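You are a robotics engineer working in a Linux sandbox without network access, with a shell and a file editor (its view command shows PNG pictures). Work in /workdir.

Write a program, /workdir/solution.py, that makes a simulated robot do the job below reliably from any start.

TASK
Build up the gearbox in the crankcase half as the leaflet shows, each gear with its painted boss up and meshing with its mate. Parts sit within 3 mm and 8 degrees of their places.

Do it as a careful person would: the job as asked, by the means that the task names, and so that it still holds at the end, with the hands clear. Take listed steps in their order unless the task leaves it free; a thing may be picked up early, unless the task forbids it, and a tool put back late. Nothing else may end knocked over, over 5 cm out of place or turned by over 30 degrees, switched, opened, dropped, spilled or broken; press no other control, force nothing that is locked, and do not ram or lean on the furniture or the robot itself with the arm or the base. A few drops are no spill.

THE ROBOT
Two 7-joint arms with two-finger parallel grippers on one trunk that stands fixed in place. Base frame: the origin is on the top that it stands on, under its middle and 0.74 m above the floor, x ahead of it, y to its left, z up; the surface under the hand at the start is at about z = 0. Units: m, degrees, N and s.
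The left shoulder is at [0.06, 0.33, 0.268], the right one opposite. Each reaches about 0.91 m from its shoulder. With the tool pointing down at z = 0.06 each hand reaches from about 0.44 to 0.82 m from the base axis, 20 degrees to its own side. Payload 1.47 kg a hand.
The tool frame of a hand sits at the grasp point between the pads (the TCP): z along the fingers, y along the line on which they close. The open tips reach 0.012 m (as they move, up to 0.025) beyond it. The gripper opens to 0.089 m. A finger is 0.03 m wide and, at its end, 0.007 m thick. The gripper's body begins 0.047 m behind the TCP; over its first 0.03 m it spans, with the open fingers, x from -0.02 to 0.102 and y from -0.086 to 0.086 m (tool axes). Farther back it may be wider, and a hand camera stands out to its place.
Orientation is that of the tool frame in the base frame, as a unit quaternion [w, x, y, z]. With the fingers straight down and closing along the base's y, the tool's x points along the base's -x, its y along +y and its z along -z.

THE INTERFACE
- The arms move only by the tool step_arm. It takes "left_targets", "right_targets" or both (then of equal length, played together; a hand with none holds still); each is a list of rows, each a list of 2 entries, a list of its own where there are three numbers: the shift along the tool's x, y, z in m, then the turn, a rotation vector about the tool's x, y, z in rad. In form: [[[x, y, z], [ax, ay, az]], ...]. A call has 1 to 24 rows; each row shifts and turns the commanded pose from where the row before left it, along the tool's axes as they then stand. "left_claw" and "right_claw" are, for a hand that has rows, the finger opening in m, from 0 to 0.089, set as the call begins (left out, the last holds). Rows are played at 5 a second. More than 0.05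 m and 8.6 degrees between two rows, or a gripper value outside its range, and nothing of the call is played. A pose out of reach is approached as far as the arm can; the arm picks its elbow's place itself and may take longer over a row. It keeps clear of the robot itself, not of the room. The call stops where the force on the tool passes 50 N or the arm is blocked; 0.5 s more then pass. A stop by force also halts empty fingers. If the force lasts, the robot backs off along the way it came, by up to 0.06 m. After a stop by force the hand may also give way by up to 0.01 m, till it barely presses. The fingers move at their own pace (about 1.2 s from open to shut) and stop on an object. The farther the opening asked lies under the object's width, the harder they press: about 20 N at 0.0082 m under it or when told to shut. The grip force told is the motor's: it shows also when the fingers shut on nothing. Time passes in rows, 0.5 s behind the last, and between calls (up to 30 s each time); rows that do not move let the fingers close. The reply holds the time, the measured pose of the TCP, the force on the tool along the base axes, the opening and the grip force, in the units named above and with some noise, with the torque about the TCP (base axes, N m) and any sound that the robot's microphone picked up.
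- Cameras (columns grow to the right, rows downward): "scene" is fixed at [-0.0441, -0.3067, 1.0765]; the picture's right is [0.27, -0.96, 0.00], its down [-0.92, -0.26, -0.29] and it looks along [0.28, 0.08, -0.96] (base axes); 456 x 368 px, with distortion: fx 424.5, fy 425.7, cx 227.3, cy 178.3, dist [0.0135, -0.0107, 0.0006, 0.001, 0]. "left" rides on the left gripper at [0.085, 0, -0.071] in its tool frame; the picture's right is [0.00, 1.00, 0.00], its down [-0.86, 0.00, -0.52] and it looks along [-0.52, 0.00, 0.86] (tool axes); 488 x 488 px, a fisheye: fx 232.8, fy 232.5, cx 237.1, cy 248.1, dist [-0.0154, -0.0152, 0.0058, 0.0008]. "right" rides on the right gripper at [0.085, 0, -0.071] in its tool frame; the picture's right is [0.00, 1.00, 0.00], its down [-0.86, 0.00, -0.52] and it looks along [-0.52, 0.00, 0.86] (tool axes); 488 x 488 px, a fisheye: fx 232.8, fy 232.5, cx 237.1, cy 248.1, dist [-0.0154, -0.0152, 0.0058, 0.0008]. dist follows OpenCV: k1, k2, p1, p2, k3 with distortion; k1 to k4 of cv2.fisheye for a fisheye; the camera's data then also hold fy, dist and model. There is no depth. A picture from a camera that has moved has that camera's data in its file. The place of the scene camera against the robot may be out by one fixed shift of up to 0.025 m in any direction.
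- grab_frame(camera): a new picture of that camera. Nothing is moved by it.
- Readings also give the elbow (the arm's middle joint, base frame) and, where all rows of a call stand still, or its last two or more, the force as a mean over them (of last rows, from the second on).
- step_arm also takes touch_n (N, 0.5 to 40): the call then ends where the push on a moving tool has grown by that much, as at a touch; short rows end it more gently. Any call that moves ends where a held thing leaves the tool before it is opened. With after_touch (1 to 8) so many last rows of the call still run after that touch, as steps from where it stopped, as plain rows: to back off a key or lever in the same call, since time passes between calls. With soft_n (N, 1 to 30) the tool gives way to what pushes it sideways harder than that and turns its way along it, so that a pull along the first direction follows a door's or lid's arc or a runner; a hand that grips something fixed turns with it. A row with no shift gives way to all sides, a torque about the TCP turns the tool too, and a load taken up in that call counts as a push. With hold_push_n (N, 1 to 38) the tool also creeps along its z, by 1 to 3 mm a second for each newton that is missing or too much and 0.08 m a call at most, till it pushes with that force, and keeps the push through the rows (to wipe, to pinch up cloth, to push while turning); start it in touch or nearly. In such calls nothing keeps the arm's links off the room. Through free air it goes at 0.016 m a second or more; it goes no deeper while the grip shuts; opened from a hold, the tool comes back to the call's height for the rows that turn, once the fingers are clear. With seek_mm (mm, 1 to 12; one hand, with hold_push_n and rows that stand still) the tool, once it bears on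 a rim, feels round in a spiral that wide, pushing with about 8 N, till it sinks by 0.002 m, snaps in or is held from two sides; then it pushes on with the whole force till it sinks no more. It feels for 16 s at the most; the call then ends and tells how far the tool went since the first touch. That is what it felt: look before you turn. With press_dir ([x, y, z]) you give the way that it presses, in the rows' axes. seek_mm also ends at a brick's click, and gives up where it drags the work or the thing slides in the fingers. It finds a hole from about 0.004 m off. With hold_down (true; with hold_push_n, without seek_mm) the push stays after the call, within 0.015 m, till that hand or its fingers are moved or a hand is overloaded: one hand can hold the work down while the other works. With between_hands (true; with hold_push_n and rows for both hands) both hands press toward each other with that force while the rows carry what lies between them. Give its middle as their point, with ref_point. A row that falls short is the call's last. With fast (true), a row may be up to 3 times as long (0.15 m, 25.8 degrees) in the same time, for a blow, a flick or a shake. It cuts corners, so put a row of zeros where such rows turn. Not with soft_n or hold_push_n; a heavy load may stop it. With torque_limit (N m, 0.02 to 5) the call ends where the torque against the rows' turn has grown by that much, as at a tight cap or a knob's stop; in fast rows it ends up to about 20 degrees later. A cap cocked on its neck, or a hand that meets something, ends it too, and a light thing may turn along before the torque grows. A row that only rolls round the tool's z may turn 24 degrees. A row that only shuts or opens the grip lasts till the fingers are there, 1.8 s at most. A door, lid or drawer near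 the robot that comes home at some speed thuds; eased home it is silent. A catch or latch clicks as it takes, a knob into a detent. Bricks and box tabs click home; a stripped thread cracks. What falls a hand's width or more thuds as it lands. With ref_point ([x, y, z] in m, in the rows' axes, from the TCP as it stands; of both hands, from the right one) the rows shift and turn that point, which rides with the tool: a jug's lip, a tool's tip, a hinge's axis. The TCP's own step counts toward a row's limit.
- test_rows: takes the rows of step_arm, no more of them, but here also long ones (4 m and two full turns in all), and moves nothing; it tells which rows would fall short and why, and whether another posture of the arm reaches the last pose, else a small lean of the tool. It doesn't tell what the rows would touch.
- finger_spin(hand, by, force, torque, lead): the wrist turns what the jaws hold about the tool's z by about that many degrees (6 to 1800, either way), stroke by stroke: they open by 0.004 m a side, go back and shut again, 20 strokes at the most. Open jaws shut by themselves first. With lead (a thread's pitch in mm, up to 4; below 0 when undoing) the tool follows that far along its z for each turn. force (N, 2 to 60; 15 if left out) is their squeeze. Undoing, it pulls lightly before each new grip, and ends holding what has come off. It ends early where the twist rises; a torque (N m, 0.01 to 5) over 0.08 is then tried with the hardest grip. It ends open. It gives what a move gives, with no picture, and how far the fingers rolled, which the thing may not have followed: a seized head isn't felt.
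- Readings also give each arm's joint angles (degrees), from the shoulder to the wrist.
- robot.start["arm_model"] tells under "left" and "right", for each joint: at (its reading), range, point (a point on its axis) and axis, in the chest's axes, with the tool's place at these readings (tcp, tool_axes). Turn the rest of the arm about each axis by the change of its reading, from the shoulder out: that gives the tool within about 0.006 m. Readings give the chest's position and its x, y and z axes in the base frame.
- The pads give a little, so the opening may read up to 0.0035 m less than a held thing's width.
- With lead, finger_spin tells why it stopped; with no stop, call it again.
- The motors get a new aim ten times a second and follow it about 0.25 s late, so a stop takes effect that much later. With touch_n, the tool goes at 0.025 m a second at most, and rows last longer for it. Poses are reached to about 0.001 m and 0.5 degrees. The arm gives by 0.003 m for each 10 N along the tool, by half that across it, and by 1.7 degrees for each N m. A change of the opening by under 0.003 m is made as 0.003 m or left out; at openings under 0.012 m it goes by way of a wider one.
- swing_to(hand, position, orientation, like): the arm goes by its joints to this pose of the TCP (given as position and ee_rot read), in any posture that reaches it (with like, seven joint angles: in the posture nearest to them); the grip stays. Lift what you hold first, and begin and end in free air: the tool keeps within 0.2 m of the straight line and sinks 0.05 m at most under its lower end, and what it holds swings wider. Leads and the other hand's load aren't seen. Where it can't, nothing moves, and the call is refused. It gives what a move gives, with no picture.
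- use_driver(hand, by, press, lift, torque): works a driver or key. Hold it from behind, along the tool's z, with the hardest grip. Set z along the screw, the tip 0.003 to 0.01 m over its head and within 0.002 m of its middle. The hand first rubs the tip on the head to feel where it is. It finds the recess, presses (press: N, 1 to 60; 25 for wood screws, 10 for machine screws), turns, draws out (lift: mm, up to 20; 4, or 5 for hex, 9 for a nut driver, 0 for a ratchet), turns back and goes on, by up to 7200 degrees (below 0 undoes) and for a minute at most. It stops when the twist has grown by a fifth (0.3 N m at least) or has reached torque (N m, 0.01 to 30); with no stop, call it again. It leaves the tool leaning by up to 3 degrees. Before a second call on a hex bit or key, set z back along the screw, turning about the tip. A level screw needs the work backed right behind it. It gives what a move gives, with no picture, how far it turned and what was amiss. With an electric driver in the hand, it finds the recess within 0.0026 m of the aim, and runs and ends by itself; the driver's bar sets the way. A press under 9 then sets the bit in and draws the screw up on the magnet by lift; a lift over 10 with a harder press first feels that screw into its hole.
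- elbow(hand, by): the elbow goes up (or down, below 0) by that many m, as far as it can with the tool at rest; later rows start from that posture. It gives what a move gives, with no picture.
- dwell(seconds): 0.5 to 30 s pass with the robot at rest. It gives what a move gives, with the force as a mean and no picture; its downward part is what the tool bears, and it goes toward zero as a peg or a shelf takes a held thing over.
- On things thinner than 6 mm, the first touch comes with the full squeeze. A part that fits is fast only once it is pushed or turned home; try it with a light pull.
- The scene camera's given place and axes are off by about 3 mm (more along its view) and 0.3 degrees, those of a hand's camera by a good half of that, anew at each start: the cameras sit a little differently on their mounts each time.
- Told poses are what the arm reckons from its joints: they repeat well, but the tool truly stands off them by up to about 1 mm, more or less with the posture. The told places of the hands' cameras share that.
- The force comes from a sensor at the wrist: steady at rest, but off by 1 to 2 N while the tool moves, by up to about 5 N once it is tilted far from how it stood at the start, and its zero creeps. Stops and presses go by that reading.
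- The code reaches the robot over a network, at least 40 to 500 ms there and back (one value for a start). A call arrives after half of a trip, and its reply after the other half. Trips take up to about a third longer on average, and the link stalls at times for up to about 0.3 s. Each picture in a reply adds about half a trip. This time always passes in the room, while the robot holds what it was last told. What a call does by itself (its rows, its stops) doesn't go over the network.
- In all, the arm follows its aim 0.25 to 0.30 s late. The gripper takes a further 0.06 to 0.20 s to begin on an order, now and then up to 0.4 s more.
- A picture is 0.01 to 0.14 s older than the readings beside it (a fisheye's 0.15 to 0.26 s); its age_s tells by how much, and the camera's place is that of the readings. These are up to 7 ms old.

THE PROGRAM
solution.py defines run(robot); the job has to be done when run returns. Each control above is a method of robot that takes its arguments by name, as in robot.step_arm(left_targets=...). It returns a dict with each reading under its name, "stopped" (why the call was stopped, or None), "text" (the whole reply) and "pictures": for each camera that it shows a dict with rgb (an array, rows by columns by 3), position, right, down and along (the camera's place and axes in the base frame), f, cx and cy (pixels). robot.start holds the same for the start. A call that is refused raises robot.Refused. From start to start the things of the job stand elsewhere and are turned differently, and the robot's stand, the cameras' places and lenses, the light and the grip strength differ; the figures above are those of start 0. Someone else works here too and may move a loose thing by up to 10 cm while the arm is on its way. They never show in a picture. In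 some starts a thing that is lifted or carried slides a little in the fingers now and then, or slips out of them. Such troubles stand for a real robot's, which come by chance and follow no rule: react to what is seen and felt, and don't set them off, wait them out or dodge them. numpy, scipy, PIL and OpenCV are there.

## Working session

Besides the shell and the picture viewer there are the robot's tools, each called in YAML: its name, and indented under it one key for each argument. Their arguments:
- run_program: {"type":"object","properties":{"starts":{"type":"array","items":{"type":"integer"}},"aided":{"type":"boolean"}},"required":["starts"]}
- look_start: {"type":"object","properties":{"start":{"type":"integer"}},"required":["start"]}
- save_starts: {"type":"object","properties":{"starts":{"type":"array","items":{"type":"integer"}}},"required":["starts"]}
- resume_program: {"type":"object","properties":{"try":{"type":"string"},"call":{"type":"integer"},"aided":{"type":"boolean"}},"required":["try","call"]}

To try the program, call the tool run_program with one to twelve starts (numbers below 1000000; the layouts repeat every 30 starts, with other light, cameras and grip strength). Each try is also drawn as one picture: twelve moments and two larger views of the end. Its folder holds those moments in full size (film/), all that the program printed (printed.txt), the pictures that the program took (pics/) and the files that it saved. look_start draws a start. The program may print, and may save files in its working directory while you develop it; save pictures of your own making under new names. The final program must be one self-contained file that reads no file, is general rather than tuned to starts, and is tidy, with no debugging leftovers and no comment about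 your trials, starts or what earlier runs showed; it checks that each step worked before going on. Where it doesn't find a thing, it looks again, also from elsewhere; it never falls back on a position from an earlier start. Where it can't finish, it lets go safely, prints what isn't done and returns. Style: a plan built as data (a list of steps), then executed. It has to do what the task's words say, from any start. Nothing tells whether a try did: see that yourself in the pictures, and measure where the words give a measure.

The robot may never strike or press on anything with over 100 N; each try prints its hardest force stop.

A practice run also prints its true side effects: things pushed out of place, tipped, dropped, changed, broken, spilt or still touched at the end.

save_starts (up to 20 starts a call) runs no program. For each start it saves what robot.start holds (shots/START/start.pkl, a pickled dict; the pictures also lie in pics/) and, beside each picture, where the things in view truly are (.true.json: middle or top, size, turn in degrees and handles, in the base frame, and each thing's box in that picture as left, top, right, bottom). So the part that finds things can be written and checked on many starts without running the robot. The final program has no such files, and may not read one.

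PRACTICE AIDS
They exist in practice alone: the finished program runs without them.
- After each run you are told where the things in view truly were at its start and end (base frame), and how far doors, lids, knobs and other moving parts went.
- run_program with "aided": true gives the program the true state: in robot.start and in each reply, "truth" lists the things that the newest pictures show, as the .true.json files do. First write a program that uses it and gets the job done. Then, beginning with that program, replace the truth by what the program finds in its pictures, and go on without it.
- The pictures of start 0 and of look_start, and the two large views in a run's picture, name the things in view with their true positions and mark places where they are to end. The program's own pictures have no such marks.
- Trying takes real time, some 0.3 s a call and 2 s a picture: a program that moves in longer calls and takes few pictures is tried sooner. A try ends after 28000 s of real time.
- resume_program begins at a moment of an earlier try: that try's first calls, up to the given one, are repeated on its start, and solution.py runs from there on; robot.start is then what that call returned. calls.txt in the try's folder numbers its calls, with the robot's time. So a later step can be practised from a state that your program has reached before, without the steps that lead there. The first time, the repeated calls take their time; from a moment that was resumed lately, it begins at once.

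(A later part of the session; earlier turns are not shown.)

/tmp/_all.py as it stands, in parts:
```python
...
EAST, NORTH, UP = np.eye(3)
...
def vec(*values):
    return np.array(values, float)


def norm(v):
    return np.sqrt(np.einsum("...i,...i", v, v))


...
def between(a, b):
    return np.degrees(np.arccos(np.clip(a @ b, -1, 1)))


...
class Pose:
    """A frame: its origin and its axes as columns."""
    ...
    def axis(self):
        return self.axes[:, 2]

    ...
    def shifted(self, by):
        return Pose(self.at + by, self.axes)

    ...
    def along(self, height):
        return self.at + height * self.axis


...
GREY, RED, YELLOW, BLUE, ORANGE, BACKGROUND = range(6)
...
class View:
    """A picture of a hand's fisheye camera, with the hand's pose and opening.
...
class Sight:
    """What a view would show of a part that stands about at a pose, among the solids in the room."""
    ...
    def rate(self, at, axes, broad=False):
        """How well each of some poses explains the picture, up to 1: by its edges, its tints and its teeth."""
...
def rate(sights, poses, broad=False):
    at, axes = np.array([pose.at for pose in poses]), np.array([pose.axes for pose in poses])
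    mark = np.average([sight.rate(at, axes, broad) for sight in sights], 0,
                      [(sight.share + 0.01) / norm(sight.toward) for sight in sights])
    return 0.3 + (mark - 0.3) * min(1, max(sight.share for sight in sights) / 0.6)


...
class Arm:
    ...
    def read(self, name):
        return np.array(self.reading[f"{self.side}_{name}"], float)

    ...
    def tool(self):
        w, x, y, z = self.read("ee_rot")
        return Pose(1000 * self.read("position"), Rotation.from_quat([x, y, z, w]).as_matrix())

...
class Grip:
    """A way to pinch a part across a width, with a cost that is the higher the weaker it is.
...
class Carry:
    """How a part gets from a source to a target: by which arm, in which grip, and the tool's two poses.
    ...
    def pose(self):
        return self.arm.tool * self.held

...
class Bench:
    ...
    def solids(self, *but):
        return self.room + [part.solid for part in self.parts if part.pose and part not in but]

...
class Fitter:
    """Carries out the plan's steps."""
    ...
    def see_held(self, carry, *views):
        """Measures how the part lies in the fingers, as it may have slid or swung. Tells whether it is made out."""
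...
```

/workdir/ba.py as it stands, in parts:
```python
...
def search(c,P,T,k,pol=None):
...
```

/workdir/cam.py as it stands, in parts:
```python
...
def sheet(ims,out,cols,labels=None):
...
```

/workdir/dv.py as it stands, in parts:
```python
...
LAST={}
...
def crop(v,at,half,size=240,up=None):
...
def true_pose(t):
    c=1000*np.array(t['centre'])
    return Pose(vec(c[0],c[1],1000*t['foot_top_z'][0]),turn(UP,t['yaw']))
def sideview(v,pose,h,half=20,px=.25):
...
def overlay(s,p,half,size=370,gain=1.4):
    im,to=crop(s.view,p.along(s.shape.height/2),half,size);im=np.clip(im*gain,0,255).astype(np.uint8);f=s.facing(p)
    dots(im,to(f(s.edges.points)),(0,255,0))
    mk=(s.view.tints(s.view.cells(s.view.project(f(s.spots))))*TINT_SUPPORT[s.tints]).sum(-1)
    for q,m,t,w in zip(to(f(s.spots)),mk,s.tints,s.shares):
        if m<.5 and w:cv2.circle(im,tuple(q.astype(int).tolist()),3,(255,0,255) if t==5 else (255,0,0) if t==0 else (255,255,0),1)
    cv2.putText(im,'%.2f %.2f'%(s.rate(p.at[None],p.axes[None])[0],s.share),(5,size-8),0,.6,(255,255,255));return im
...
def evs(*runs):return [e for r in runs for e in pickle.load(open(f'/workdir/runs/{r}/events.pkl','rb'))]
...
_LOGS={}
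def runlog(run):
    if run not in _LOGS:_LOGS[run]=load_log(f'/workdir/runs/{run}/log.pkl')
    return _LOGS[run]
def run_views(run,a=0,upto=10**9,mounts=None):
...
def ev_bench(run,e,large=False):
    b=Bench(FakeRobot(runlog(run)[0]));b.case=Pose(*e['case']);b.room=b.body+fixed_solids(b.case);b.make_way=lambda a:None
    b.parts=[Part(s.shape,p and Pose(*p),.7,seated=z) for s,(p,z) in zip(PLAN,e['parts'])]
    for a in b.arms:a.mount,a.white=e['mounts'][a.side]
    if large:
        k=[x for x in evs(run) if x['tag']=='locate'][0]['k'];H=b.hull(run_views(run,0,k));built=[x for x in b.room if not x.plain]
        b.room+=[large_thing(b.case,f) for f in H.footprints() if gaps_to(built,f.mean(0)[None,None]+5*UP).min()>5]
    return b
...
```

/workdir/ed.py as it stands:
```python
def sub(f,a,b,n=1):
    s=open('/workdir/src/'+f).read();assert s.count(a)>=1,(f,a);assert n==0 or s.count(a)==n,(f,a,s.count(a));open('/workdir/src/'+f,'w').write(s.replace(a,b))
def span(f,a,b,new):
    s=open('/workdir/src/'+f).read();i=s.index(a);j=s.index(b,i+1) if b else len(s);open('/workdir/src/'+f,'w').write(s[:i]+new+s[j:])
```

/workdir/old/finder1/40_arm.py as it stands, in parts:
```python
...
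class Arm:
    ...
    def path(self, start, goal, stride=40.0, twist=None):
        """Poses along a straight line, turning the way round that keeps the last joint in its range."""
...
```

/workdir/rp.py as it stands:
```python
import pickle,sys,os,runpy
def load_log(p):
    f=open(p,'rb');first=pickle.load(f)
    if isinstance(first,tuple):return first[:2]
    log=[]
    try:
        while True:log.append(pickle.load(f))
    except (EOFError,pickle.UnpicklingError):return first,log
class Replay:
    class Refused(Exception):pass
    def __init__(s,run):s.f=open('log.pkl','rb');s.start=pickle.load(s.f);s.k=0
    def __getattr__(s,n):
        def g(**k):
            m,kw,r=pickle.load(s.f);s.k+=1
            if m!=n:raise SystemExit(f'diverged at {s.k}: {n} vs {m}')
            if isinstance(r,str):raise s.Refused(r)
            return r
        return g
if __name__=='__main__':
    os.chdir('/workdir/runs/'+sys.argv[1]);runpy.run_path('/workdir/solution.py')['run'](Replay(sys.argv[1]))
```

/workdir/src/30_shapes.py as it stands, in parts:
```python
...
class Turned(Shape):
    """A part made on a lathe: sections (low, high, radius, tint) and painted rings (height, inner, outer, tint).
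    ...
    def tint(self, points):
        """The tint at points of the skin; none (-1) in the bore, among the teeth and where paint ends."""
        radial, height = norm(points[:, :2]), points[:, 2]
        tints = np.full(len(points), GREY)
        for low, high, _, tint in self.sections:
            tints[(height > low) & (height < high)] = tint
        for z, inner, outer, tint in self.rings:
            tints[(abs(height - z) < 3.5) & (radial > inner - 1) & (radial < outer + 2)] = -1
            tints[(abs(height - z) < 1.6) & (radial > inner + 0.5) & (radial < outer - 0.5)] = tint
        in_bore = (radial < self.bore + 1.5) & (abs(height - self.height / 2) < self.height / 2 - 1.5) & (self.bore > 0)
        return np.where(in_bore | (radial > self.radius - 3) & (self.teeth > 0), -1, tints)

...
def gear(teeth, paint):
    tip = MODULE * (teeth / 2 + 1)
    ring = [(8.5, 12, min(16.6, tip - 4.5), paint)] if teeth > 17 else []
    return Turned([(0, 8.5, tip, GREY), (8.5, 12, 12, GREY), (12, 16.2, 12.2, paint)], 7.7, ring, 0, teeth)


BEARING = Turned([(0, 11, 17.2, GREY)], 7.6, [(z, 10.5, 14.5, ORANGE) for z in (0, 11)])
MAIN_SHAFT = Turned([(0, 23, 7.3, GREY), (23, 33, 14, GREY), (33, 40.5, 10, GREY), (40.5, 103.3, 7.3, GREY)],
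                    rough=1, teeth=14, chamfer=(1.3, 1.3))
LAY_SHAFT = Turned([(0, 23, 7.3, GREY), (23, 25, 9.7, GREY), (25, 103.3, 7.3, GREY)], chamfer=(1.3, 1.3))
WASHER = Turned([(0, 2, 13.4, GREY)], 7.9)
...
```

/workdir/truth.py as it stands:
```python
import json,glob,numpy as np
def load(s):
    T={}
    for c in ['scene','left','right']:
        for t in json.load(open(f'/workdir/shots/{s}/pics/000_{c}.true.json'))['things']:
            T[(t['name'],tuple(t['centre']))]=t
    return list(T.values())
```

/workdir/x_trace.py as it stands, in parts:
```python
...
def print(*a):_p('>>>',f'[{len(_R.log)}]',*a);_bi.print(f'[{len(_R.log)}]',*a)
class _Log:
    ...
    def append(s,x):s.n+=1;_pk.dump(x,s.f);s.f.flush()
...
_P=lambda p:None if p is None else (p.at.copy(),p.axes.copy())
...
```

```bash
cd /workdir && python - <<'E'
import glob,re,numpy as np
for f in sorted(glob.glob('runs/02[3-7]*/trace.txt')):
    cur=''
    L=open(f).read().split('\n')
    for i,l in enumerate(L):
        if l.startswith('=='):cur=re.sub(r' +',' ',l.split(' ',6)[-1]);cur=cur[:cur.index(' at ')]
        m=re.search(r'held \[(.*?)\] tilt ([\d.]+) sc ([\d.]+)( true d\[(.*?)\] t(\d+))?',l)
        if m:
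            d=np.array(m[1].split(),float);t=float(m[2]);e=np.array(m[5].split(),float) if m[5] else np.zeros(3)
            if np.linalg.norm(d)>2.5 or t>3 or np.linalg.norm(e)>2.2 or float(m[3])<.45 or (m[6] and 3<int(m[6])<60):print(f.split('/')[1],re.sub(r' +',' ',l),'|',cur[:70],'|',re.sub(r' +',' ',L[i+2])[:40])
E
```

```text
023_start17  [107] held [ 0.1 0.1 -3.2] tilt 0.7 sc 0.55 true d[-0.1 -0.3 2.2] t0 | main shaft seat left cost 0.0 grip 64,0,15,0 |  [110] down left 2.4 F [ 0.1 0. -2.1] xy
023_start17  [112] held [-0.9 0.1 -0.3] tilt 1.4 sc 0.42 true d[-0.8 0.3 2.4] t1 | main shaft seat left cost 0.0 grip 64,0,15,0 | == [119] carry t250 lay shaft seat left 
023_start5  [139] held [-1.4 0.2 1.3] tilt 2.9 sc 0.67 true d[-1.8 1. -1.2] t1 | red main gear ASIDE [188. 10. 12.] left cost 0.1 grip 9.8,0,15,0 |  [153] locate main shaft 0.69 [446. 304.
024_start17  [123] held [-0.1 0. -3. ] tilt 1.4 sc 0.55 true d[-0.6 -0. 1.4] t1 | main shaft seat left cost 0.0 grip w15,64.0,0,15.0,0 |  [126] down left 2.1 F [ 0.2 -0.2 -1.9] 
024_start5  [171] held [-1.1 -0. 0.1] tilt 0.4 sc 0.40 true d[-0. 1. -1.8] t0 | lay shaft seat right cost 4.9 grip w15,70.0,90,-6.0,180 |  [174] down left -1.2 F [ 1.8 3.1 -0.5] 
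024_start5  [243] held [-1.1 0.1 2.1] tilt 11.0 sc 0.62 true d[-0.3 1.3 -1.5] t0 | red main gear seat left cost 0.1 grip w24,9.8,0,15.0,0 |  [245] mouth [0.65 0.05 0. ] [-0.22 -0.6
024_start5  [245] held [ 0.5 -0.1 -3. ] tilt 0.2 sc 0.60 true d[0.3 1.7 0.5] t11 | red main gear seat left cost 0.1 grip w24,9.8,0,15.0,0 |  [248] down left 54.8 F [-0.3 0.1 -0.8] 
024_start5  [291] held [-0.7 0.1 2.1] tilt 4.2 sc 0.76 true d[-0.3 0.9 -1.5] t1 | yellow main gear seat left cost 0.0 grip w24,9.3,0,15.0,0 |  [294] down left 33.7 F [-0.5 -0.2 -1. ]
024_start5  [379] held [-0.1 -0.2 1.1] tilt 4.1 sc 0.74 true d[ 0.4 1.2 -0.9] t5 | yellow lay gear seat left cost 0.9 grip w24,9.3,0,15.0,0 |  [382] down left 34.6 F [ 0.2 0.3 -1.6] 
024_start5  [490] held [ 1.5 -0.1 -0.9] tilt 10.5 sc 0.56 true d[ 1. -0.6 1.3] t90 | blue lay gear ASIDE [ 2. -27. 235.] t90 right cost 6.6 grip w42,9.0,18 |  [496] closed gap 33.6 force 24.2 off [0
024_start5  [501] held [-1.1 0.1 -0.2] tilt 11.7 sc 0.87 true d[0.4 0.2 0.8] t170 | blue lay gear seat left cost 2.2 grip w24,9.3,0,15.0,0 |  [511] inspect [-0.1 -0.5 -0. ] tilt 180
024_start5  [530] held [-0.3 0. -1.6] tilt 6.3 sc 0.72 true d[0.2 0.5 1.2] t1 | blue lay gear seat left cost 2.6 grip w24,9.3,0,15.0,0 |  [533] down left 20.0 F [-0.6 0.6 0. ] x
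024_start5  [540] held [0. 0.1 1.4] tilt 1.9 sc 0.74 true d[ 0.3 0.3 -0.7] t5 | blue lay gear seat left cost 2.6 grip w24,9.3,0,15.0,0 | == [545] carry t1186 thrust washer seat 
024_start5  [731] held [ 4.4 -0.1 2.5] tilt 11.0 sc 0.50 true d[-0.8 0.2 1.3] t11 | kick start spindle seat left cost 4.3 grip w14,54.0,45,10.0,180 |  [733] mouth [-1.14 0.41 -0. ] [0. 0. 0.
024_start5  [890] held [-0.2 0.1 1.3] tilt 3.7 sc 0.89 true d[-0.5 -0.7 -0.3] t93 | oil strainer ASIDE [ 50. -201. 15.] t90 right cost 4.9 grip w44,20.0,9 |  [902] inspect [ 0.1 0.4 -0. ] tilt 90.0
025_start0  [103] held [-0.1 0.2 3.7] tilt 1.5 sc 0.60 true d[-1.4 -0.4 -0.6] t1 | main shaft seat right cost 0.0 grip w15,64.0,0,15.0,0 |  [106] down left -0.8 F [-0.1 -0.1 -2.2]
025_start1  [336] held [0. 0.1 4. ] tilt 0.2 sc 0.81 true d[-0. 0.5 0.2] t0 | yellow lay gear seat right cost 0.1 grip w24,9.3,0,15.0,0 |  [339] down left 6.6 F [ 0.9 -0.1 -1.2] 
025_start1  [382] held [0.1 0.2 4.9] tilt 0.1 sc 0.69 true d[-0.3 0.2 -0. ] t1 | blue lay gear seat right cost 0.4 grip w24,9.3,0,15.0,0 |  [385] down left -0.1 F [ 0.7 -0.1 0.6] 
025_start1  [421] held [-0.9 0.1 2. ] tilt 5.1 sc 0.67 true d[ 0.1 -1. -2.2] t0 | thrust washer seat right cost 6.0 grip w27,-5.0,20,5.0,180 |  [424] down left -1.8 F [ 0.8 -0.3 1.3] 
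025_start2  [79] held [-0.5 -0.1 0.5] tilt 3.8 sc 0.65 true d[-0. 0.2 -0.7] t0 | bearing seat left cost 2.9 grip w34,3.5,0,15.0,0 |  [82] down left 4.1 F [ 0.1 0. -0.6] xy 
025_start2  [167] held [-1.4 0. 1.5] tilt 2.8 sc 0.56 true d[-1. 1.1 -1.8] t0 | red main gear seat left cost 0.6 grip w24,9.8,0,15.0,0 |  [170] down left -1.4 F [ 0. 0.1 -0.3] x
025_start2  [269] held [-0. 0.1 3. ] tilt 0.5 sc 0.76 true d[ 0.1 -0.4 0.6] t1 | blue lay gear seat right cost 0.3 grip w24,9.3,0,15.0,0 |  [272] down left 7.5 F [-0.5 -1.3 -1.1] 
025_start3  [228] held [-0.1 0.3 -0.2] tilt 3.1 sc 0.78 true d[-0.3 -0.5 0.2] t0 | yellow lay gear seat right cost 0.1 grip w24,9.3,0,15.0,0 |  [231] down left 30.9 F [ 0.1 -0.1 -0.8]
025_start4  [103] held [-0.3 -0.1 -3.2] tilt 0.6 sc 0.49 true d[0.1 0.7 2.9] t0 | main shaft seat left cost 0.0 grip w15,64.0,0,15.0,0 |  [106] down left 3.2 F [ 0.2 0.1 -1.9] x
025_start4  [108] held [-0.5 -0. -0.2] tilt 1.7 sc 0.40 true d[-0.4 0.6 3. ] t1 | main shaft seat left cost 0.0 grip w15,64.0,0,15.0,0 | == [113] carry t230 lay shaft seat left 
025_start4  [193] held [-0.3 0.1 3.8] tilt 7.3 sc 0.62 true d[-0. 0.2 -0.9] t0 | red main gear seat left cost 0.8 grip w24,9.8,0,15.0,0 |  [196] down left 51.9 F [-0.1 0.6 -1.1] 
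025_start4  [278] held [-0.4 0.1 2.1] tilt 4.0 sc 0.77 true d[-0.7 0.7 1. ] t0 | blue main gear seat left cost 0.1 grip w24,9.3,0,15.0,0 |  [281] down left 1.0 F [ 0.1 1.1 -1.5] x
025_start4  [386] held [-0.1 0.1 -1.1] tilt 0.4 sc 0.53 true d[ 0.6 -0.9 3.4] t0 | kick start spindle seat left cost 0.0 grip w14,54.0,0,15.0,0 |  [389] down left 3.2 F [-0.3 0.5 -2.1] x
025_start4  [391] held [-0.2 0.2 0.9] tilt 0.5 sc 0.53 true d[-0.3 -0.3 2.3] t0 | kick start spindle seat left cost 0.0 grip w14,54.0,0,15.0,0 | == [399] carry t767 dowel seat right cos
025_start7  [108] held [-0.6 0.2 -0.3] tilt 2.1 sc 0.39 true d[-0.6 -0.2 2.4] t2 | main shaft seat left cost 0.0 grip w15,64.0,0,15.0,0 | == [113] carry t223 lay shaft seat left 
025_start7  [395] held [-1. 0.2 0.5] tilt 0.2 sc 0.41 true d[-1. 0.1 -1. ] t1 | kick start spindle seat left cost 6.9 grip w14,54.0,60,4.0,180 |  [398] down left -0.9 F [-0.7 1.5 -1.2] 
025_start8  [174] held [-1.3 -0. 1.2] tilt 3.4 sc 0.60 true d[-1. 0.9 -1.1] t0 | red main gear seat left cost 0.0 grip w24,9.8,0,15.0,0 |  [177] down left -1.2 F [ 0.2 -0.7 0. ] 
025_start8  [390] held [-0.2 0.3 -1.1] tilt 0.9 sc 0.57 true d[200.2 389.4 76.3] t0 | dowel seat right cost 3.0 grip w10,12.0,0,15.0,0 |  [393] down left 4.3 F [ 1.2 0.4 -0.3] x
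025_start9  [166] held [-0. 0. 2.] tilt 0.2 sc 0.54 true d[ 0.5 -0.9 -3.4] t0 | main shaft seat left cost 0.0 grip w15,64.0,0,15.0,0 |  [169] down left -1.7 F [-0.2 -0.6 -1.9]
027_start0  [126] held [-0. 0.2 -0.7] tilt 0.3 sc 0.62 true d[ 0.6 -0.4 2.5] t0 | lay shaft seat right cost 0.0 grip w15,64.0,0,15.0,0 |  [129] down left 4.2 F [-0.3 -0.2 0. ] x
027_start0  [187] held [-0.2 0.2 4.1] tilt 0.2 sc 0.86 true d[-0.2 0. 0.8] t0 | red lay gear seat right cost 0.1 grip w24,9.3,0,15.0,0 |  [190] down left 0.5 F [ 0.1 -0.8 0.4] x
027_start0  [351] held [-0.3 -0.2 0.2] tilt 0.1 sc 0.58 true d[-0.1 0.6 2.5] t0 | kick start spindle seat right cost 0.1 grip w14,54.0,0,15.0,0 |  [354] down left 5.6 F [-0.9 0.3 -1.6] x
027_start10  [238] held [ 0.3 -0.3 4.9] tilt 0.1 sc 0.80 true d[ 0.1 -0.6 0.1] t1 | yellow lay gear seat right cost 0.0 grip w24,9.3,0,15.0,0 |  [241] down left -0.3 F [0.8 0.2 0.1] xy
027_start10  [315] held [ 1.3 -0.1 -1.5] tilt 5.0 sc 0.99 true d[ 0.2 -1.1 -0.3] t171 | blue main gear ASIDE [ 5. 208. 28.] t180 right cost 9.5 grip w49,-2.4, |  [327] inspect [ 0.8 0.7 -0. ] tilt 180.
027_start10  [416] held [ 0. 0.1 -2.9] tilt 0.1 sc 0.64 true d[ 0.7 -1.7 1.3] t8 | thrust washer seat left cost 11.1 grip w27,0.9,0,3.0,180 | >>> [420] lay shaft's thrust washer: it 
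027_start10  [548] held [ 0. -0. -0.3] tilt 0.2 sc 0.37 true d[-0.5 0.8 -0.1] t0 | kick start spindle seat left cost 6.3 grip w14,54.0,90,-10.0,180 |  [552] held [ 0. 0.1 -0.3] tilt 0.4 sc 0
027_start10  [552] held [ 0. 0.1 -0.3] tilt 0.4 sc 0.39 true d[-0.6 0.3 0.3] t0 | kick start spindle seat left cost 6.3 grip w14,54.0,90,-10.0,180 | == [562] carry t1231 kick start spindle 
027_start11  [113] held [-0.2 0. -0.3] tilt 0.7 sc 0.41 true d[-0.4 -0.1 2.2] t0 | main shaft seat left cost 0.2 grip w15,64.0,0,15.0,0 | == [118] carry t234 lay shaft seat left 
027_start11  [259] held [-0.2 0.2 -0.3] tilt 4.9 sc 0.71 true d[-1.3 1. -0.3] t1 | blue main gear seat left cost 0.1 grip w24,9.3,0,15.0,0 |  [262] down left 20.4 F [-0.5 0.4 -0.8] 
027_start12  [158] held [-0. 0.1 3. ] tilt 0.4 sc 0.50 true d[ 0.3 -0.6 -2.6] t0 | main shaft seat left cost 0.0 grip w15,64.0,0,15.0,0 |  [161] down left -1.8 F [-0.1 0.3 -2.3] 
027_start13  [123] held [ 0.9 -0.2 24.4] tilt 0.8 sc 0.43 true d[1.6 0.3 1.5] t0 | main shaft seat right cost 0.0 grip w15,64.0,0,15.0,0 |  [126] down left 23.8 F [-0.4 0.1 -2.4] 
027_start13  [130] held [-8.2 0.3 14.1] tilt 10.4 sc 0.52 true d[ -4.9 -2.2 -13.3] t3 | main shaft seat right cost 0.0 grip w15,64.0,0,15.0,0 |  [136] seat rise -3 sc 0.20 at0 0.20 sha
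027_start13  [460] held [ 0.6 0. -3.5] tilt 0.6 sc 0.72 true d[-0.5 -0.3 -0.4] t1 | thrust washer seat right cost 2.3 grip w27,-5.5,0,15.0,0 |  [463] down left 1.3 F [-0.3 -0.1 0.1] x
027_start14  [104] held [0.1 0.4 2.8] tilt 1.0 sc 0.44 true d[ 0.1 0.4 -2.3] t0 | main shaft seat left cost 0.0 grip w15,64.0,0,15.0,0 |  [107] down left -1.0 F [ 0.1 0. -1.9] x
027_start14  [257] held [-0.1 0.3 -1.1] tilt 4.9 sc 0.67 true d[-0.2 0.8 1. ] t0 | blue main gear seat left cost 0.1 grip w24,9.3,0,15.0,0 |  [260] down left 19.6 F [ 0.1 0.4 -1.8] 
027_start14  [267] held [-0.1 0. 1.9] tilt 5.0 sc 0.79 true d[-0.2 0.6 -1.3] t4 | blue main gear seat left cost 0.1 grip w24,9.3,0,15.0,0 | == [273] carry t520 blue lay gear seat r
027_start15  [104] held [-0.1 -0. 2.7] tilt 0.2 sc 0.48 true d[-0.4 0.4 -3.5] t0 | main shaft seat left cost 0.0 grip w15,64.0,0,15.0,0 |  [107] down left -1.7 F [-0.3 -0.1 -1.6]
027_start15  [252] held [-0.1 0.2 -1. ] tilt 5.0 sc 0.72 true d[ 0.1 -0.6 0.9] t1 | blue main gear seat left cost 0.0 grip w24,9.3,0,15.0,0 |  [255] down left 20.8 F [-0.9 0. -1.1] x
027_start15  [258] held [-0.4 -0.1 2.2] tilt 5.2 sc 0.80 true d[-0.1 -0.3 -0.2] t5 | blue main gear seat left cost 0.0 grip w24,9.3,0,15.0,0 | == [264] carry t555 blue lay gear seat r
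027_start16  [105] held [ 0. -0.3 -2.9] tilt 1.1 sc 0.49 true d[-0. 0.9 2.4] t0 | main shaft seat left cost 0.0 grip w15,64.0,0,15.0,0 |  [108] down left 2.2 F [-0.3 -0.4 -2.5] 
027_start16  [110] held [-0.8 -0. -0.4] tilt 2.2 sc 0.38 true d[-0.2 0.9 2.2] t2 | main shaft seat left cost 0.0 grip w15,64.0,0,15.0,0 | == [115] carry t249 lay shaft seat left 
027_start16  [309] held [-0.5 0. 0.5] tilt 4.6 sc 0.73 true d[-0.1 1.2 -0.6] t0 | blue main gear seat left cost 0.1 grip w24,9.3,0,15.0,0 |  [312] down left 18.2 F [-0.9 -0.5 -3. ]
027_start16  [459] held [-2.1 0. 0.7] tilt 0.7 sc 0.44 true d[ 0.9 0.2 -1.2] t0 | kick start spindle seat left cost 5.8 grip w14,54.0,90,-10.0,180 |  [462] down left -0.9 F [ 0. -1.7 -1. ] 
027_start18  [154] held [ 0.3 -0.1 -2.9] tilt 0.4 sc 0.48 true d[ 0.8 -0.8 3.2] t0 | main shaft seat left cost 0.0 grip w15,64.0,0,15.0,0 |  [157] down left 2.7 F [ 0.1 -0.3 -1.7] 
027_start18  [159] held [0.7 0.3 2.7] tilt 1.1 sc 0.42 true d[ 0.6 -0.4 -0.3] t1 | main shaft seat left cost 0.0 grip w15,64.0,0,15.0,0 | == [164] carry t356 lay shaft seat left 
027_start18  [369] held [ 1.8 0.4 -2.5] tilt 0.0 sc 0.62 true d[-1. -0.2 0.7] t5 | thrust washer seat left cost 9.7 grip w27,0.9,45,0.9,180 |  [372] down left 0.8 F [-0.4 0.5 1.6] xy
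027_start18  [417] held [ 0.1 0.1 -0.2] tilt 0.8 sc 0.52 true d[ 0.8 -0.7 2.9] t0 | kick start spindle seat left cost 0.0 grip w14,54.0,0,15.0,0 |  [420] down left 2.5 F [ 0. -0.2 0.8] xy
027_start18  [422] held [-0.1 0.2 0.1] tilt 0.2 sc 0.49 true d[ 0.9 -1. 2.6] t0 | kick start spindle seat left cost 0.0 grip w14,54.0,0,15.0,0 | == [429] carry t847 dowel seat right cos
027_start29  [109] held [0.2 0.2 3.1] tilt 0.3 sc 0.44 true d[-0. 0.3 -2.7] t1 | main shaft seat left cost 0.0 grip w15,64.0,0,15.0,0 |  [112] down left -1.3 F [ 0.2 -0.5 -2. ]
027_start29  [176] held [-1.4 0.2 0.6] tilt 3.3 sc 0.61 true d[-1. 0.9 -0.7] t1 | red main gear seat left cost 0.2 grip w24,9.8,0,15.0,0 |  [179] down left 45.5 F [ 0.5 0. -0.8] x
027_start6  [102] held [-0.1 -0.1 -2.9] tilt 0.3 sc 0.47 true d[0.4 0.4 3. ] t0 | main shaft seat left cost 0.0 grip w15,64.0,0,15.0,0 |  [105] down left 3.0 F [-0.2 -1.4 -2.5] 
027_start6  [107] held [-0.5 0. -0.3] tilt 1.2 sc 0.39 true d[0.2 0.4 2.5] t0 | main shaft seat left cost 0.0 grip w15,64.0,0,15.0,0 |  [113] seat rise -1 sc 0.54 at0 0.54 sha
027_start6  [211] held [0.2 0.1 3.2] tilt 0.1 sc 0.80 true d[ 0.4 0.4 -0.2] t1 | yellow main gear seat left cost 0.1 grip w24,9.3,0,15.0,0 |  [214] down left -0.5 F [-0.7 0. 0.3] xy
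027_start6  [290] held [-0.1 -0. -0.1] tilt 4.7 sc 0.78 true d[0.1 1.2 0.4] t0 | yellow lay gear seat left cost 0.2 grip w24,9.3,0,15.0,0 |  [293] down left 0.6 F [-0.3 -0.2 0.7] x
027_start6  [557] held [1. 0.2 6.8] tilt 12.4 sc 0.70 true d[ 1.6 -0.4 -1.2] t4 | oil strainer seat right cost 5.6 grip w44,19.0,25,3.0,0 |  [561] held [2.1 0.2 3.8] tilt 1.0 sc 0.
027_start6  [561] held [2.1 0.2 3.8] tilt 1.0 sc 0.77 true d[ 1. -0.2 -2.2] t9 | oil strainer seat right cost 5.6 grip w44,19.0,25,3.0,0 |  [574] inspect [-1.8 0.9 -5.8] tilt 12.1
027_start7  [146] held [ 0. -0.1 -2.8] tilt 0.2 sc 0.51 true d[-0.2 -0.6 3.3] t0 | main shaft seat left cost 0.0 grip w15,64.0,0,15.0,0 |  [149] down left 2.7 F [ 0.3 0.3 -1.8] x
027_start7  [151] held [-0.5 0. 0.6] tilt 1.0 sc 0.38 true d[-0.8 0.1 1.8] t1 | main shaft seat left cost 0.0 grip w15,64.0,0,15.0,0 | == [156] carry t325 lay shaft seat left 
```

```bash
cd /workdir && export OMP_NUM_THREADS=1 OPENBLAS_NUM_THREADS=1 && cat > _a.py <<'E'
from dv import *
ims=[]
for run,k in (('027_start7',146),('027_start14',104),('027_start10',548),('027_start14',257)):
    e=[x for x in evs(run) if x['k']==k and x['tag']=='held'][0]
    b=ev_bench(run,e);p=b.parts[e['i']];v=run_views(run,k,k)[0];pose=v.tool*Pose(*e['held'])
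    s=Sight(p.shape,pose,v,b.solids(p))
    print(run,[round(x,2) for x in rate([s],[pose.shifted(z*UP) for z in range(-5,6)])])
    ims.append(overlay(s,pose,45 if p.shape.height>30 else 32,480,1.5))
    ims.append(np.uint8(np.clip(crop(v,pose.along(p.shape.height/2),45 if p.shape.height>30 else 32,480)[0]*1.8,0,255)))
sheet(ims,'a',4)
E
python _a.py
```

```text
027_start7 [np.float64(0.34), np.float64(0.39), np.float64(0.45), np.float64(0.47), np.float64(0.46), np.float64(0.44), np.float64(0.45), np.float64(0.45), np.float64(0.53), np.float64(0.49), np.float64(0.45)]
027_start14 [np.float64(0.39), np.float64(0.43), np.float64(0.48), np.float64(0.47), np.float64(0.41), np.float64(0.39), np.float64(0.41), np.float64(0.45), np.float64(0.43), np.float64(0.35), np.float64(0.38)]
027_start10 [np.float64(0.32), np.float64(0.32), np.float64(0.33), np.float64(0.35), np.float64(0.37), np.float64(0.37), np.float64(0.33), np.float64(0.3), np.float64(0.3), np.float64(0.33), np.float64(0.32)]
027_start14 [np.float64(0.32), np.float64(0.39), np.float64(0.44), np.float64(0.43), np.float64(0.54), np.float64(0.62), np.float64(0.61), np.float64(0.53), np.float64(0.46), np.float64(0.37), np.float64(0.3)]
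```

View /workdir/v/a.png

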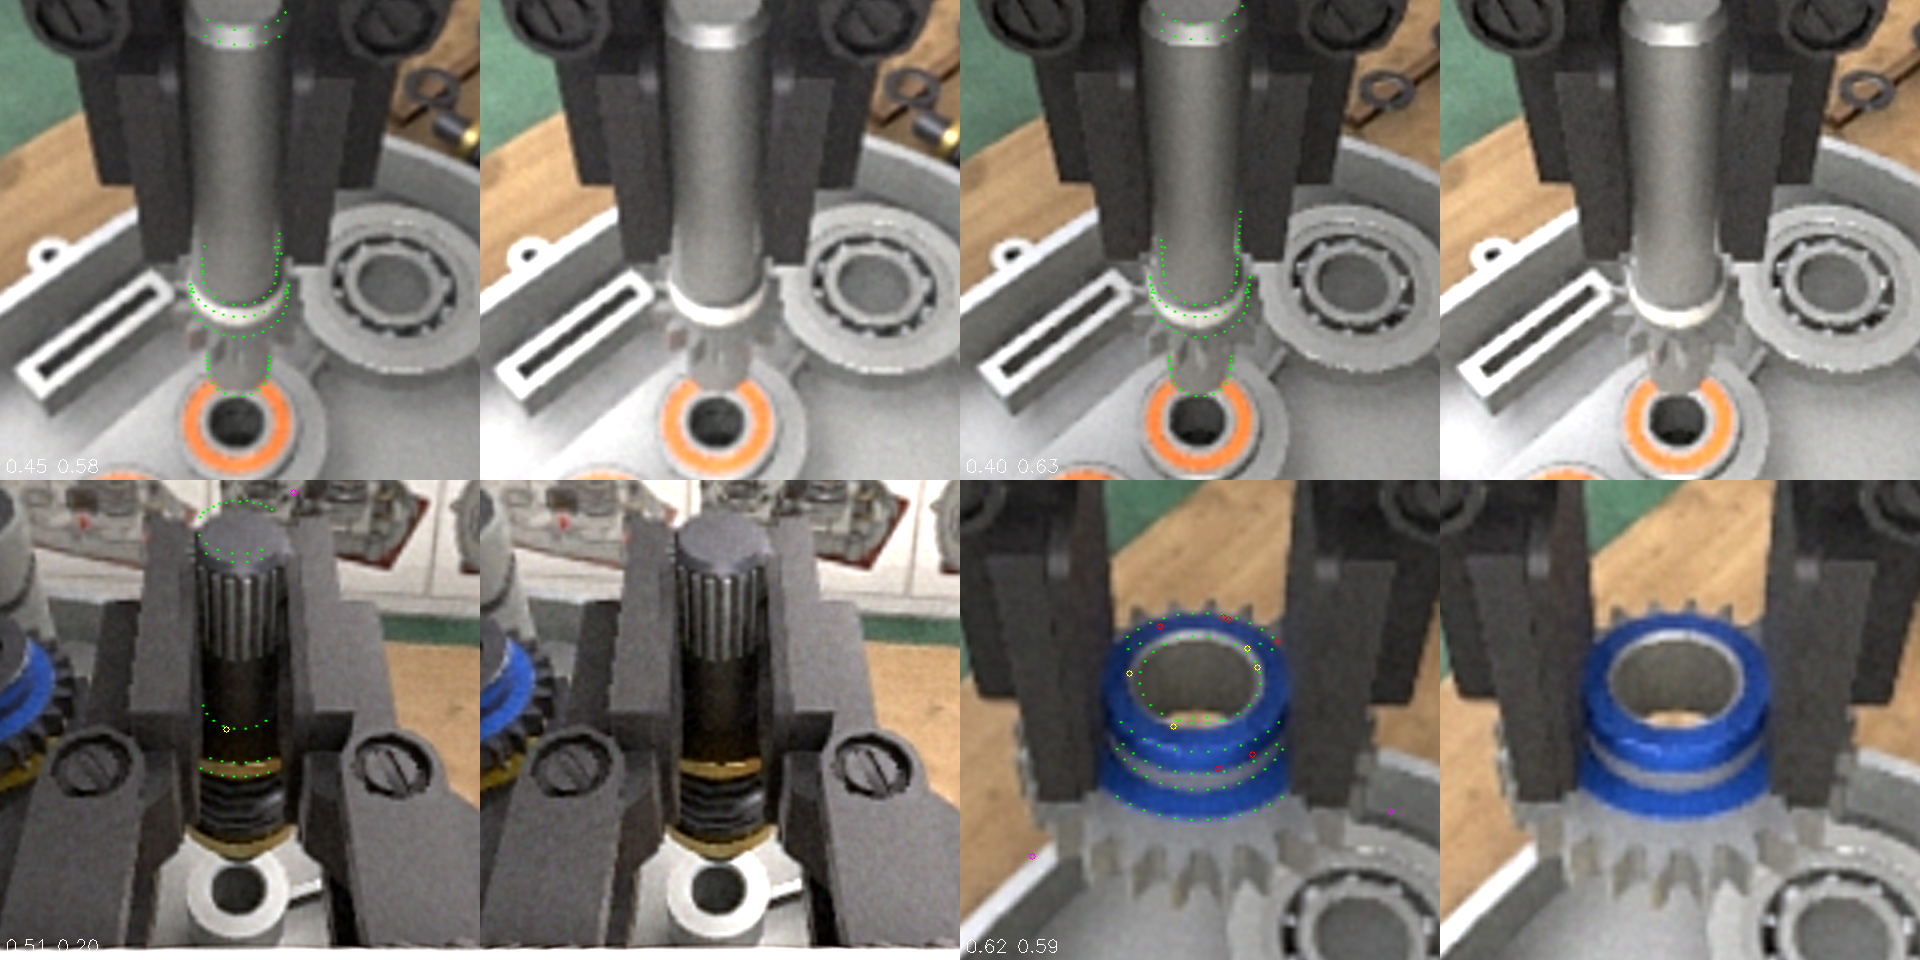

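```bash
cd /workdir && export OMP_NUM_THREADS=1 OPENBLAS_NUM_THREADS=1 && cat > t_held.py <<'E'
"see_held on logged views, against the truth"
from dv import *
import dv,os,collections
if not os.path.exists('held.pkl'):
    D=[]
    for f in sorted(glob.glob('runs/02[5-9]*/events.pkl')+glob.glob('runs/03*/events.pkl')):
        run=f.split('/')[1]
        try:E=evs(run)
        except Exception:continue
        last=None
        for e in E:
            if e['tag']=='inspect':last=e
            if e['tag']=='held' and last and last['i']==e['i']:
                v=run_views(run,e['k'],e['k'],e['mounts'])
                if v:D.append((run,e,last['pose'],dict(picture=v[0].picture,tool=dv._P(v[0].tool) if hasattr(dv,'_P') else (v[0].tool.at,v[0].tool.axes),gap=v[0].gap,mount=v[0].mount,white=v[0].white,truth=v[0].truth,side=v[0].side)))
                last=None
        dv._LOGS.clear()
    pickle.dump((runlog(run)[0],D),open('held.pkl','wb'))
start,D=pickle.load(open('held.pkl','rb'))
R=collections.defaultdict(list)
for run,e,src,d in D:
    if len(sys.argv)>1 and not any(a in e['name'] for a in sys.argv[1:]):continue
    dv._LOGS[run]=(start,[]);b=ev_bench(run,e);p=b.parts[e['i']];v=View(d['picture'],Pose(*d['tool']),d['gap'],d['mount'],d['white'])
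    g=dict(e['grip']);g['frame']=Pose(*g['frame']);arm=b.arms[d['side']=='right']
    x,y,z,w=Rotation.from_matrix(v.tool.axes).as_quat();arm.reading={**start,d['side']+'_position':v.tool.at/1000,d['side']+'_ee_rot':[w,x,y,z],d['side']+'_finger_gap':v.gap/1000}
    c=Carry(0,p,arm,Grip(**g),Pose(*src),Pose(*e['pick']),held=Pose(*e['held']))
    Fitter(b).see_held(c,v);_,_,q,sc=LAST['held'];m=q.along(p.shape.height/2)
    ts=[t for t in d['truth'] or [] if all(k in t['name'] for k in e['name'].split())]
    t=min(ts,key=lambda t:norm(1000*vec(*t['centre'])-m),default=None)
    if t is None or norm(1000*vec(*t['centre'])-m)>40:R[e['name']].append((sc,np.nan,np.nan,np.nan));continue
    er=m-1000*vec(*t['centre']);tl=between(q.axis,UP);tl=min(abs(tl-t['tilt']),abs(180-tl-t['tilt']))
    R[e['name']].append((sc,norm(er[:2]),abs(er[2]),tl))
    if norm(er)>2.6 or tl>3 or sc<.42:print(run,e['k'],e['name'],er.round(1),'tilt',round(between(q.axis,UP),1),t['tilt'],round(sc,2),g['height'],g['tilt'],g['short'])
for n,r in R.items():r=np.array(r);print(f'{n:20s}',len(r),'score min/med',r[:,0].min().round(2),np.median(r[:,0]).round(2),'xy,z,tilt mean',np.nanmean(r[:,1:],0),'max',np.nanmax(r[:,1:],0))
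E
time python t_held.py | tail -16
```

```text
027_start7 146 main shaft [-0.2 -0.6  3.3] tilt 0.3 0 0.51 64 0 15
bearing              40 score min/med 0.58 0.65 xy,z,tilt mean [0.7  0.48 0.48] max [2.05 1.3  1.55]
main shaft           21 score min/med 0.43 0.49 xy,z,tilt mean [0.83 2.06 0.55] max [1.64 3.51 1.05]
lay shaft            20 score min/med 0.58 0.61 xy,z,tilt mean [0.66 0.5  0.44] max [1.56 2.49 0.9 ]
white lay gear       19 score min/med 0.79 0.87 xy,z,tilt mean [0.56 0.43 0.28] max [1.18 1.16 0.66]
red main gear        19 score min/med 0.58 0.62 xy,z,tilt mean [0.69 0.56 0.41] max [1.3  1.38 2.62]
red lay gear         19 score min/med 0.74 0.84 xy,z,tilt mean [0.58 0.4  0.37] max [1.2 1.1 1.6]
yellow main gear     19 score min/med 0.65 0.75 xy,z,tilt mean [0.54 0.34 0.52] max [1.45 0.67 2.34]
yellow lay gear      19 score min/med 0.7 0.74 xy,z,tilt mean [0.61 0.53 0.56] max [1.18 1.37 4.98]
blue main gear       20 score min/med 0.62 0.7 xy,z,tilt mean [0.78 0.61 1.99] max [1.69 1.65 5.17]
blue lay gear        19 score min/med 0.65 0.74 xy,z,tilt mean [0.57 0.51 0.4 ] max [0.97 1.47 0.94]
thrust washer        36 score min/med 0.59 0.71 xy,z,tilt mean [0.65 0.45 0.69] max [1.82 1.49 7.61]
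shift drum           25 score min/med 0.51 0.56 xy,z,tilt mean [0.68 0.49 0.35] max [1.39 1.3  0.66]
kick start spindle   24 score min/med 0.37 0.57 xy,z,tilt mean [0.79 0.85 0.62] max [1.66 2.9  2.41]
dowel                37 score min/med 0.48 0.57 xy,z,tilt mean [nan nan nan] max [nan nan nan]
oil strainer         21 score min/med 0.64 0.81 xy,z,tilt mean [0.77 0.46 0.93] max [1.7  1.29 8.55]/workdir/t_held.py:34: RuntimeWarning: Mean of empty slice
  for n,r in R.items():r=np.array(r);print(f'{n:20s}',len(r),'score min/med',r[:,0].min().round(2),np.median(r[:,0]).round(2),'xy,z,tilt mean',np.nanmean(r[:,1:],0),'max',np.nanmax(r[:,1:],0))
/workdir/t_held.py:34: RuntimeWarning: All-NaN slice encountered
  for n,r in R.items():r=np.array(r);print(f'{n:20s}',len(r),'score min/med',r[:,0].min().round(2),np.median(r[:,0]).round(2),'xy,z,tilt mean',np.nanmean(r[:,1:],0),'max',np.nanmax(r[:,1:],0))

real	0m27.649s
user	0m25.897s
sys	0m1.365s
```

```bash
cd /workdir && export OMP_NUM_THREADS=1 OPENBLAS_NUM_THREADS=1 && cat > _a.py <<'E'
from ed import *
sub('30_shapes.py','''MAIN_SHAFT = Turned([(0, 23, 7.3, GREY), (23, 33, 14, GREY), (33, 40.5, 10, GREY), (40.5, 103.3, 7.3, GREY)],
                    rough=1, teeth=14, chamfer=(1.3, 1.3))''','''MAIN_SHAFT = Turned([(0, 23, 7.3, GREY), (23, 33, 14, GREY), (33, 36.5, 10, GREY), (36.5, 40.5, 10, GREY),
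                     (40.5, 103.3, 7.3, GREY)], rough=1, teeth=14, chamfer=(1.3, 1.3))''')
sub('30_shapes.py','''    ring = [(8.5, 12, min(16.6, tip - 4.5), paint)] if teeth > 17 else []
''','''    rings = [(16.2, 8.7, 12.2, paint)] + [(8.5, 12, min(16.6, tip - 4.5), paint)] * (teeth > 17)
''')
sub('30_shapes.py','7.7, ring, 0, teeth)','7.7, rings, 0, teeth)')
sub('30_shapes.py','''(radial > inner - 1) & (radial < outer + 2)] = -1''','''(radial > inner - 1) & (radial < outer + 2) & (tints != tint)] = -1''')
E
python _a.py; python t_held.py main gear 2>/dev/null | tail -26; cat > _a.py <<'E'
from dv import *
ims=[]
for run,k in (('027_start7',146),('027_start14',104),('027_start16',105)):
    e=[x for x in evs(run) if x['k']==k and x['tag']=='held'][0]
    b=ev_bench(run,e);p=b.parts[e['i']]
    e2=[x for x in evs(run) if x['k']<k and x['tag']=='inspect'][-1]
    for v in run_views(run,e2['k']-3,e2['k']):
        t=[t for t in v.truth if t['name']=='main shaft'][0];pose=true_pose(t);print(t['foot_top_z'])
        ims.append(sideview(v,pose,104,18,.16))
sheet(ims,'a',2)
E
python _a.py
```

```text
025_start3 254 blue main gear [-0.3  0.3  0.5] tilt 4.7 0 0.74 9.3 0 15
025_start4 278 blue main gear [-0.7  0.8  0.9] tilt 4.7 0 0.79 9.3 0 15
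025_start8 255 blue main gear [-0.2  0.8  0.6] tilt 4.7 1 0.76 9.3 0 15
025_start9 166 main shaft [ 0.5 -0.8 -3.4] tilt 0.3 0 0.5 64 0 15
027_start10 315 blue main gear [ 0.2 -1.1 -0.3] tilt 174.8 171 0.99 -2.4150537495614066 165 -27.90418881340754
027_start11 259 blue main gear [-1.6  1.3 -0.9] tilt 4.7 1 0.75 9.3 0 15
027_start14 257 blue main gear [-0.5  1.1  0.2] tilt 4.4 0 0.75 9.3 0 15
027_start15 252 blue main gear [-0.  -0.3  0.3] tilt 5.0 1 0.75 9.3 0 15
027_start16 309 blue main gear [-0.1  1.3 -0.8] tilt 4.5 0 0.75 9.3 0 15
027_start29 109 main shaft [-0.   0.3 -2.7] tilt 0.0 1 0.46 64 0 15
027_start6 290 yellow lay gear [0.1 1.3 0.2] tilt 4.8 0 0.77 9.3 0 15
027_start7 146 main shaft [-0.1 -0.8  3.3] tilt 0.4 0 0.52 64 0 15
main shaft           21 score min/med 0.44 0.53 xy,z,tilt mean [0.83 1.02 0.53] max [1.44 3.41 1.23]
white lay gear       19 score min/med 0.79 0.85 xy,z,tilt mean [0.55 0.39 0.3 ] max [1.1  0.94 0.67]
red main gear        19 score min/med 0.62 0.67 xy,z,tilt mean [0.55 0.41 0.28] max [1.06 1.19 0.81]
red lay gear         19 score min/med 0.73 0.83 xy,z,tilt mean [0.55 0.35 0.36] max [1.11 0.83 0.63]
yellow main gear     19 score min/med 0.61 0.76 xy,z,tilt mean [0.58 0.42 0.51] max [1.5  0.98 2.26]
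yellow lay gear      19 score min/med 0.67 0.72 xy,z,tilt mean [0.64 0.42 0.6 ] max [1.31 0.96 4.83]
blue main gear       20 score min/med 0.64 0.74 xy,z,tilt mean [0.8  0.48 1.87] max [2.   0.96 4.73]
blue lay gear        19 score min/med 0.63 0.73 xy,z,tilt mean [0.57 0.48 0.42] max [1.09 1.27 0.98]
[0.012, 0.115]
[0.012, 0.115]
[0.012, 0.115]
[0.012, 0.115]
[0.013, 0.116]
[0.013, 0.116]
```

View /workdir/v/a.png

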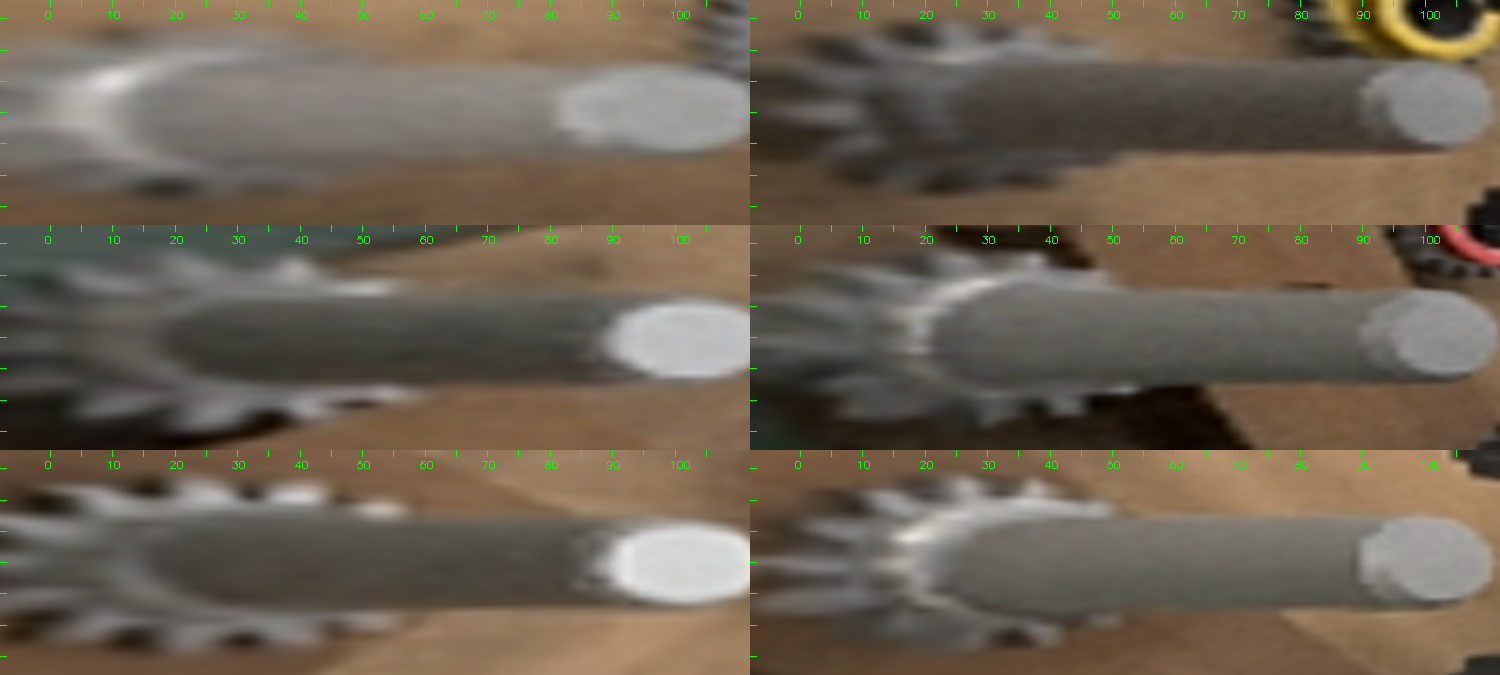

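```bash
cd /workdir && export OMP_NUM_THREADS=1 OPENBLAS_NUM_THREADS=1 && cat > _a.py <<'E'
from dv import *
ims=[]
for f in sorted(glob.glob('runs/02[3-7]*/events.pkl')):
    run=f.split('/')[1]
    try:E=evs(run)
    except Exception:continue
    for e in E:
        if e['tag']=='inspect' and e['name']=='main shaft' and abs(Pose(*e['pose']).axis[2])<.5 and len(ims)<8 and (run!='027_start13' or e['k']>250):
            for v in run_views(run,e['k']-4,e['k'])[-2:]:
                ims.append(sideview(v,Pose(*e['pose']),104,18,.16));print(run,e['k'])
sheet(ims,'a',2)
E
python _a.py
```

```text
027_start13 256
027_start13 256
```

View /workdir/v/a.png

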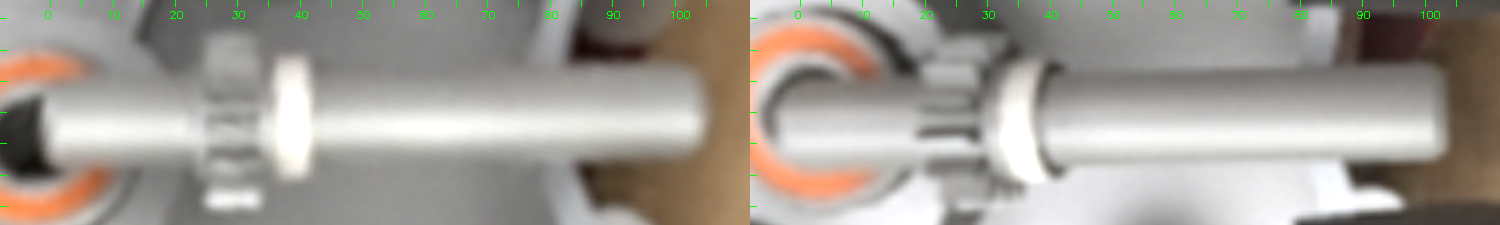

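```bash
cd /workdir && export OMP_NUM_THREADS=1 OPENBLAS_NUM_THREADS=1 && for v in "(0, 23, 7.3, GREY), (23, 25, 9.7, GREY), (25, 33, 14, GREY), (33, 36, 9.2, GREY), (36, 41, 10, GREY),|(41, 103.3, 7.3, GREY)], rough=2" "(0, 23, 7.3, GREY), (23, 25, 9.7, GREY), (25, 33, 14, GREY), (33, 36, 7.3, GREY), (36, 41, 9.8, GREY),|(41, 103.3, 7.3, GREY)], rough=2" "(0, 24, 7.3, GREY), (24, 36, 13.5, GREY), (36, 41.5, 9.7, GREY),|(41.5, 103.3, 7.3, GREY)], rough=1" "(0, 24, 7.3, GREY), (24, 33, 14, GREY), (33, 36, 9.6, GREY), (36, 41.5, 9.7, GREY),|(41.5, 103.3, 7.3, GREY)], rough=1"; do python - "$v" <<'E'
import sys
from ed import *
a,b=sys.argv[1].split('|')
span('30_shapes.py','MAIN_SHAFT = Turned(','LAY_SHAFT =',f'MAIN_SHAFT = Turned([{a}\n                     {b}, teeth=14, chamfer=(1.3, 1.3))\n')
E
python t_held.py "main shaft" 2>/dev/null | tail -1; done
```

```text
main shaft           21 score min/med 0.51 0.56 xy,z,tilt mean [0.86 1.38 0.57] max [2.1  3.99 1.17]
main shaft           21 score min/med 0.45 0.56 xy,z,tilt mean [0.78 0.73 0.52] max [2.05 2.61 1.46]
main shaft           21 score min/med 0.42 0.51 xy,z,tilt mean [0.87 1.05 0.49] max [3.81 4.79 3.85]
main shaft           21 score min/med 0.43 0.58 xy,z,tilt mean [0.73 0.85 0.46] max [1.29 2.65 0.91]
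```

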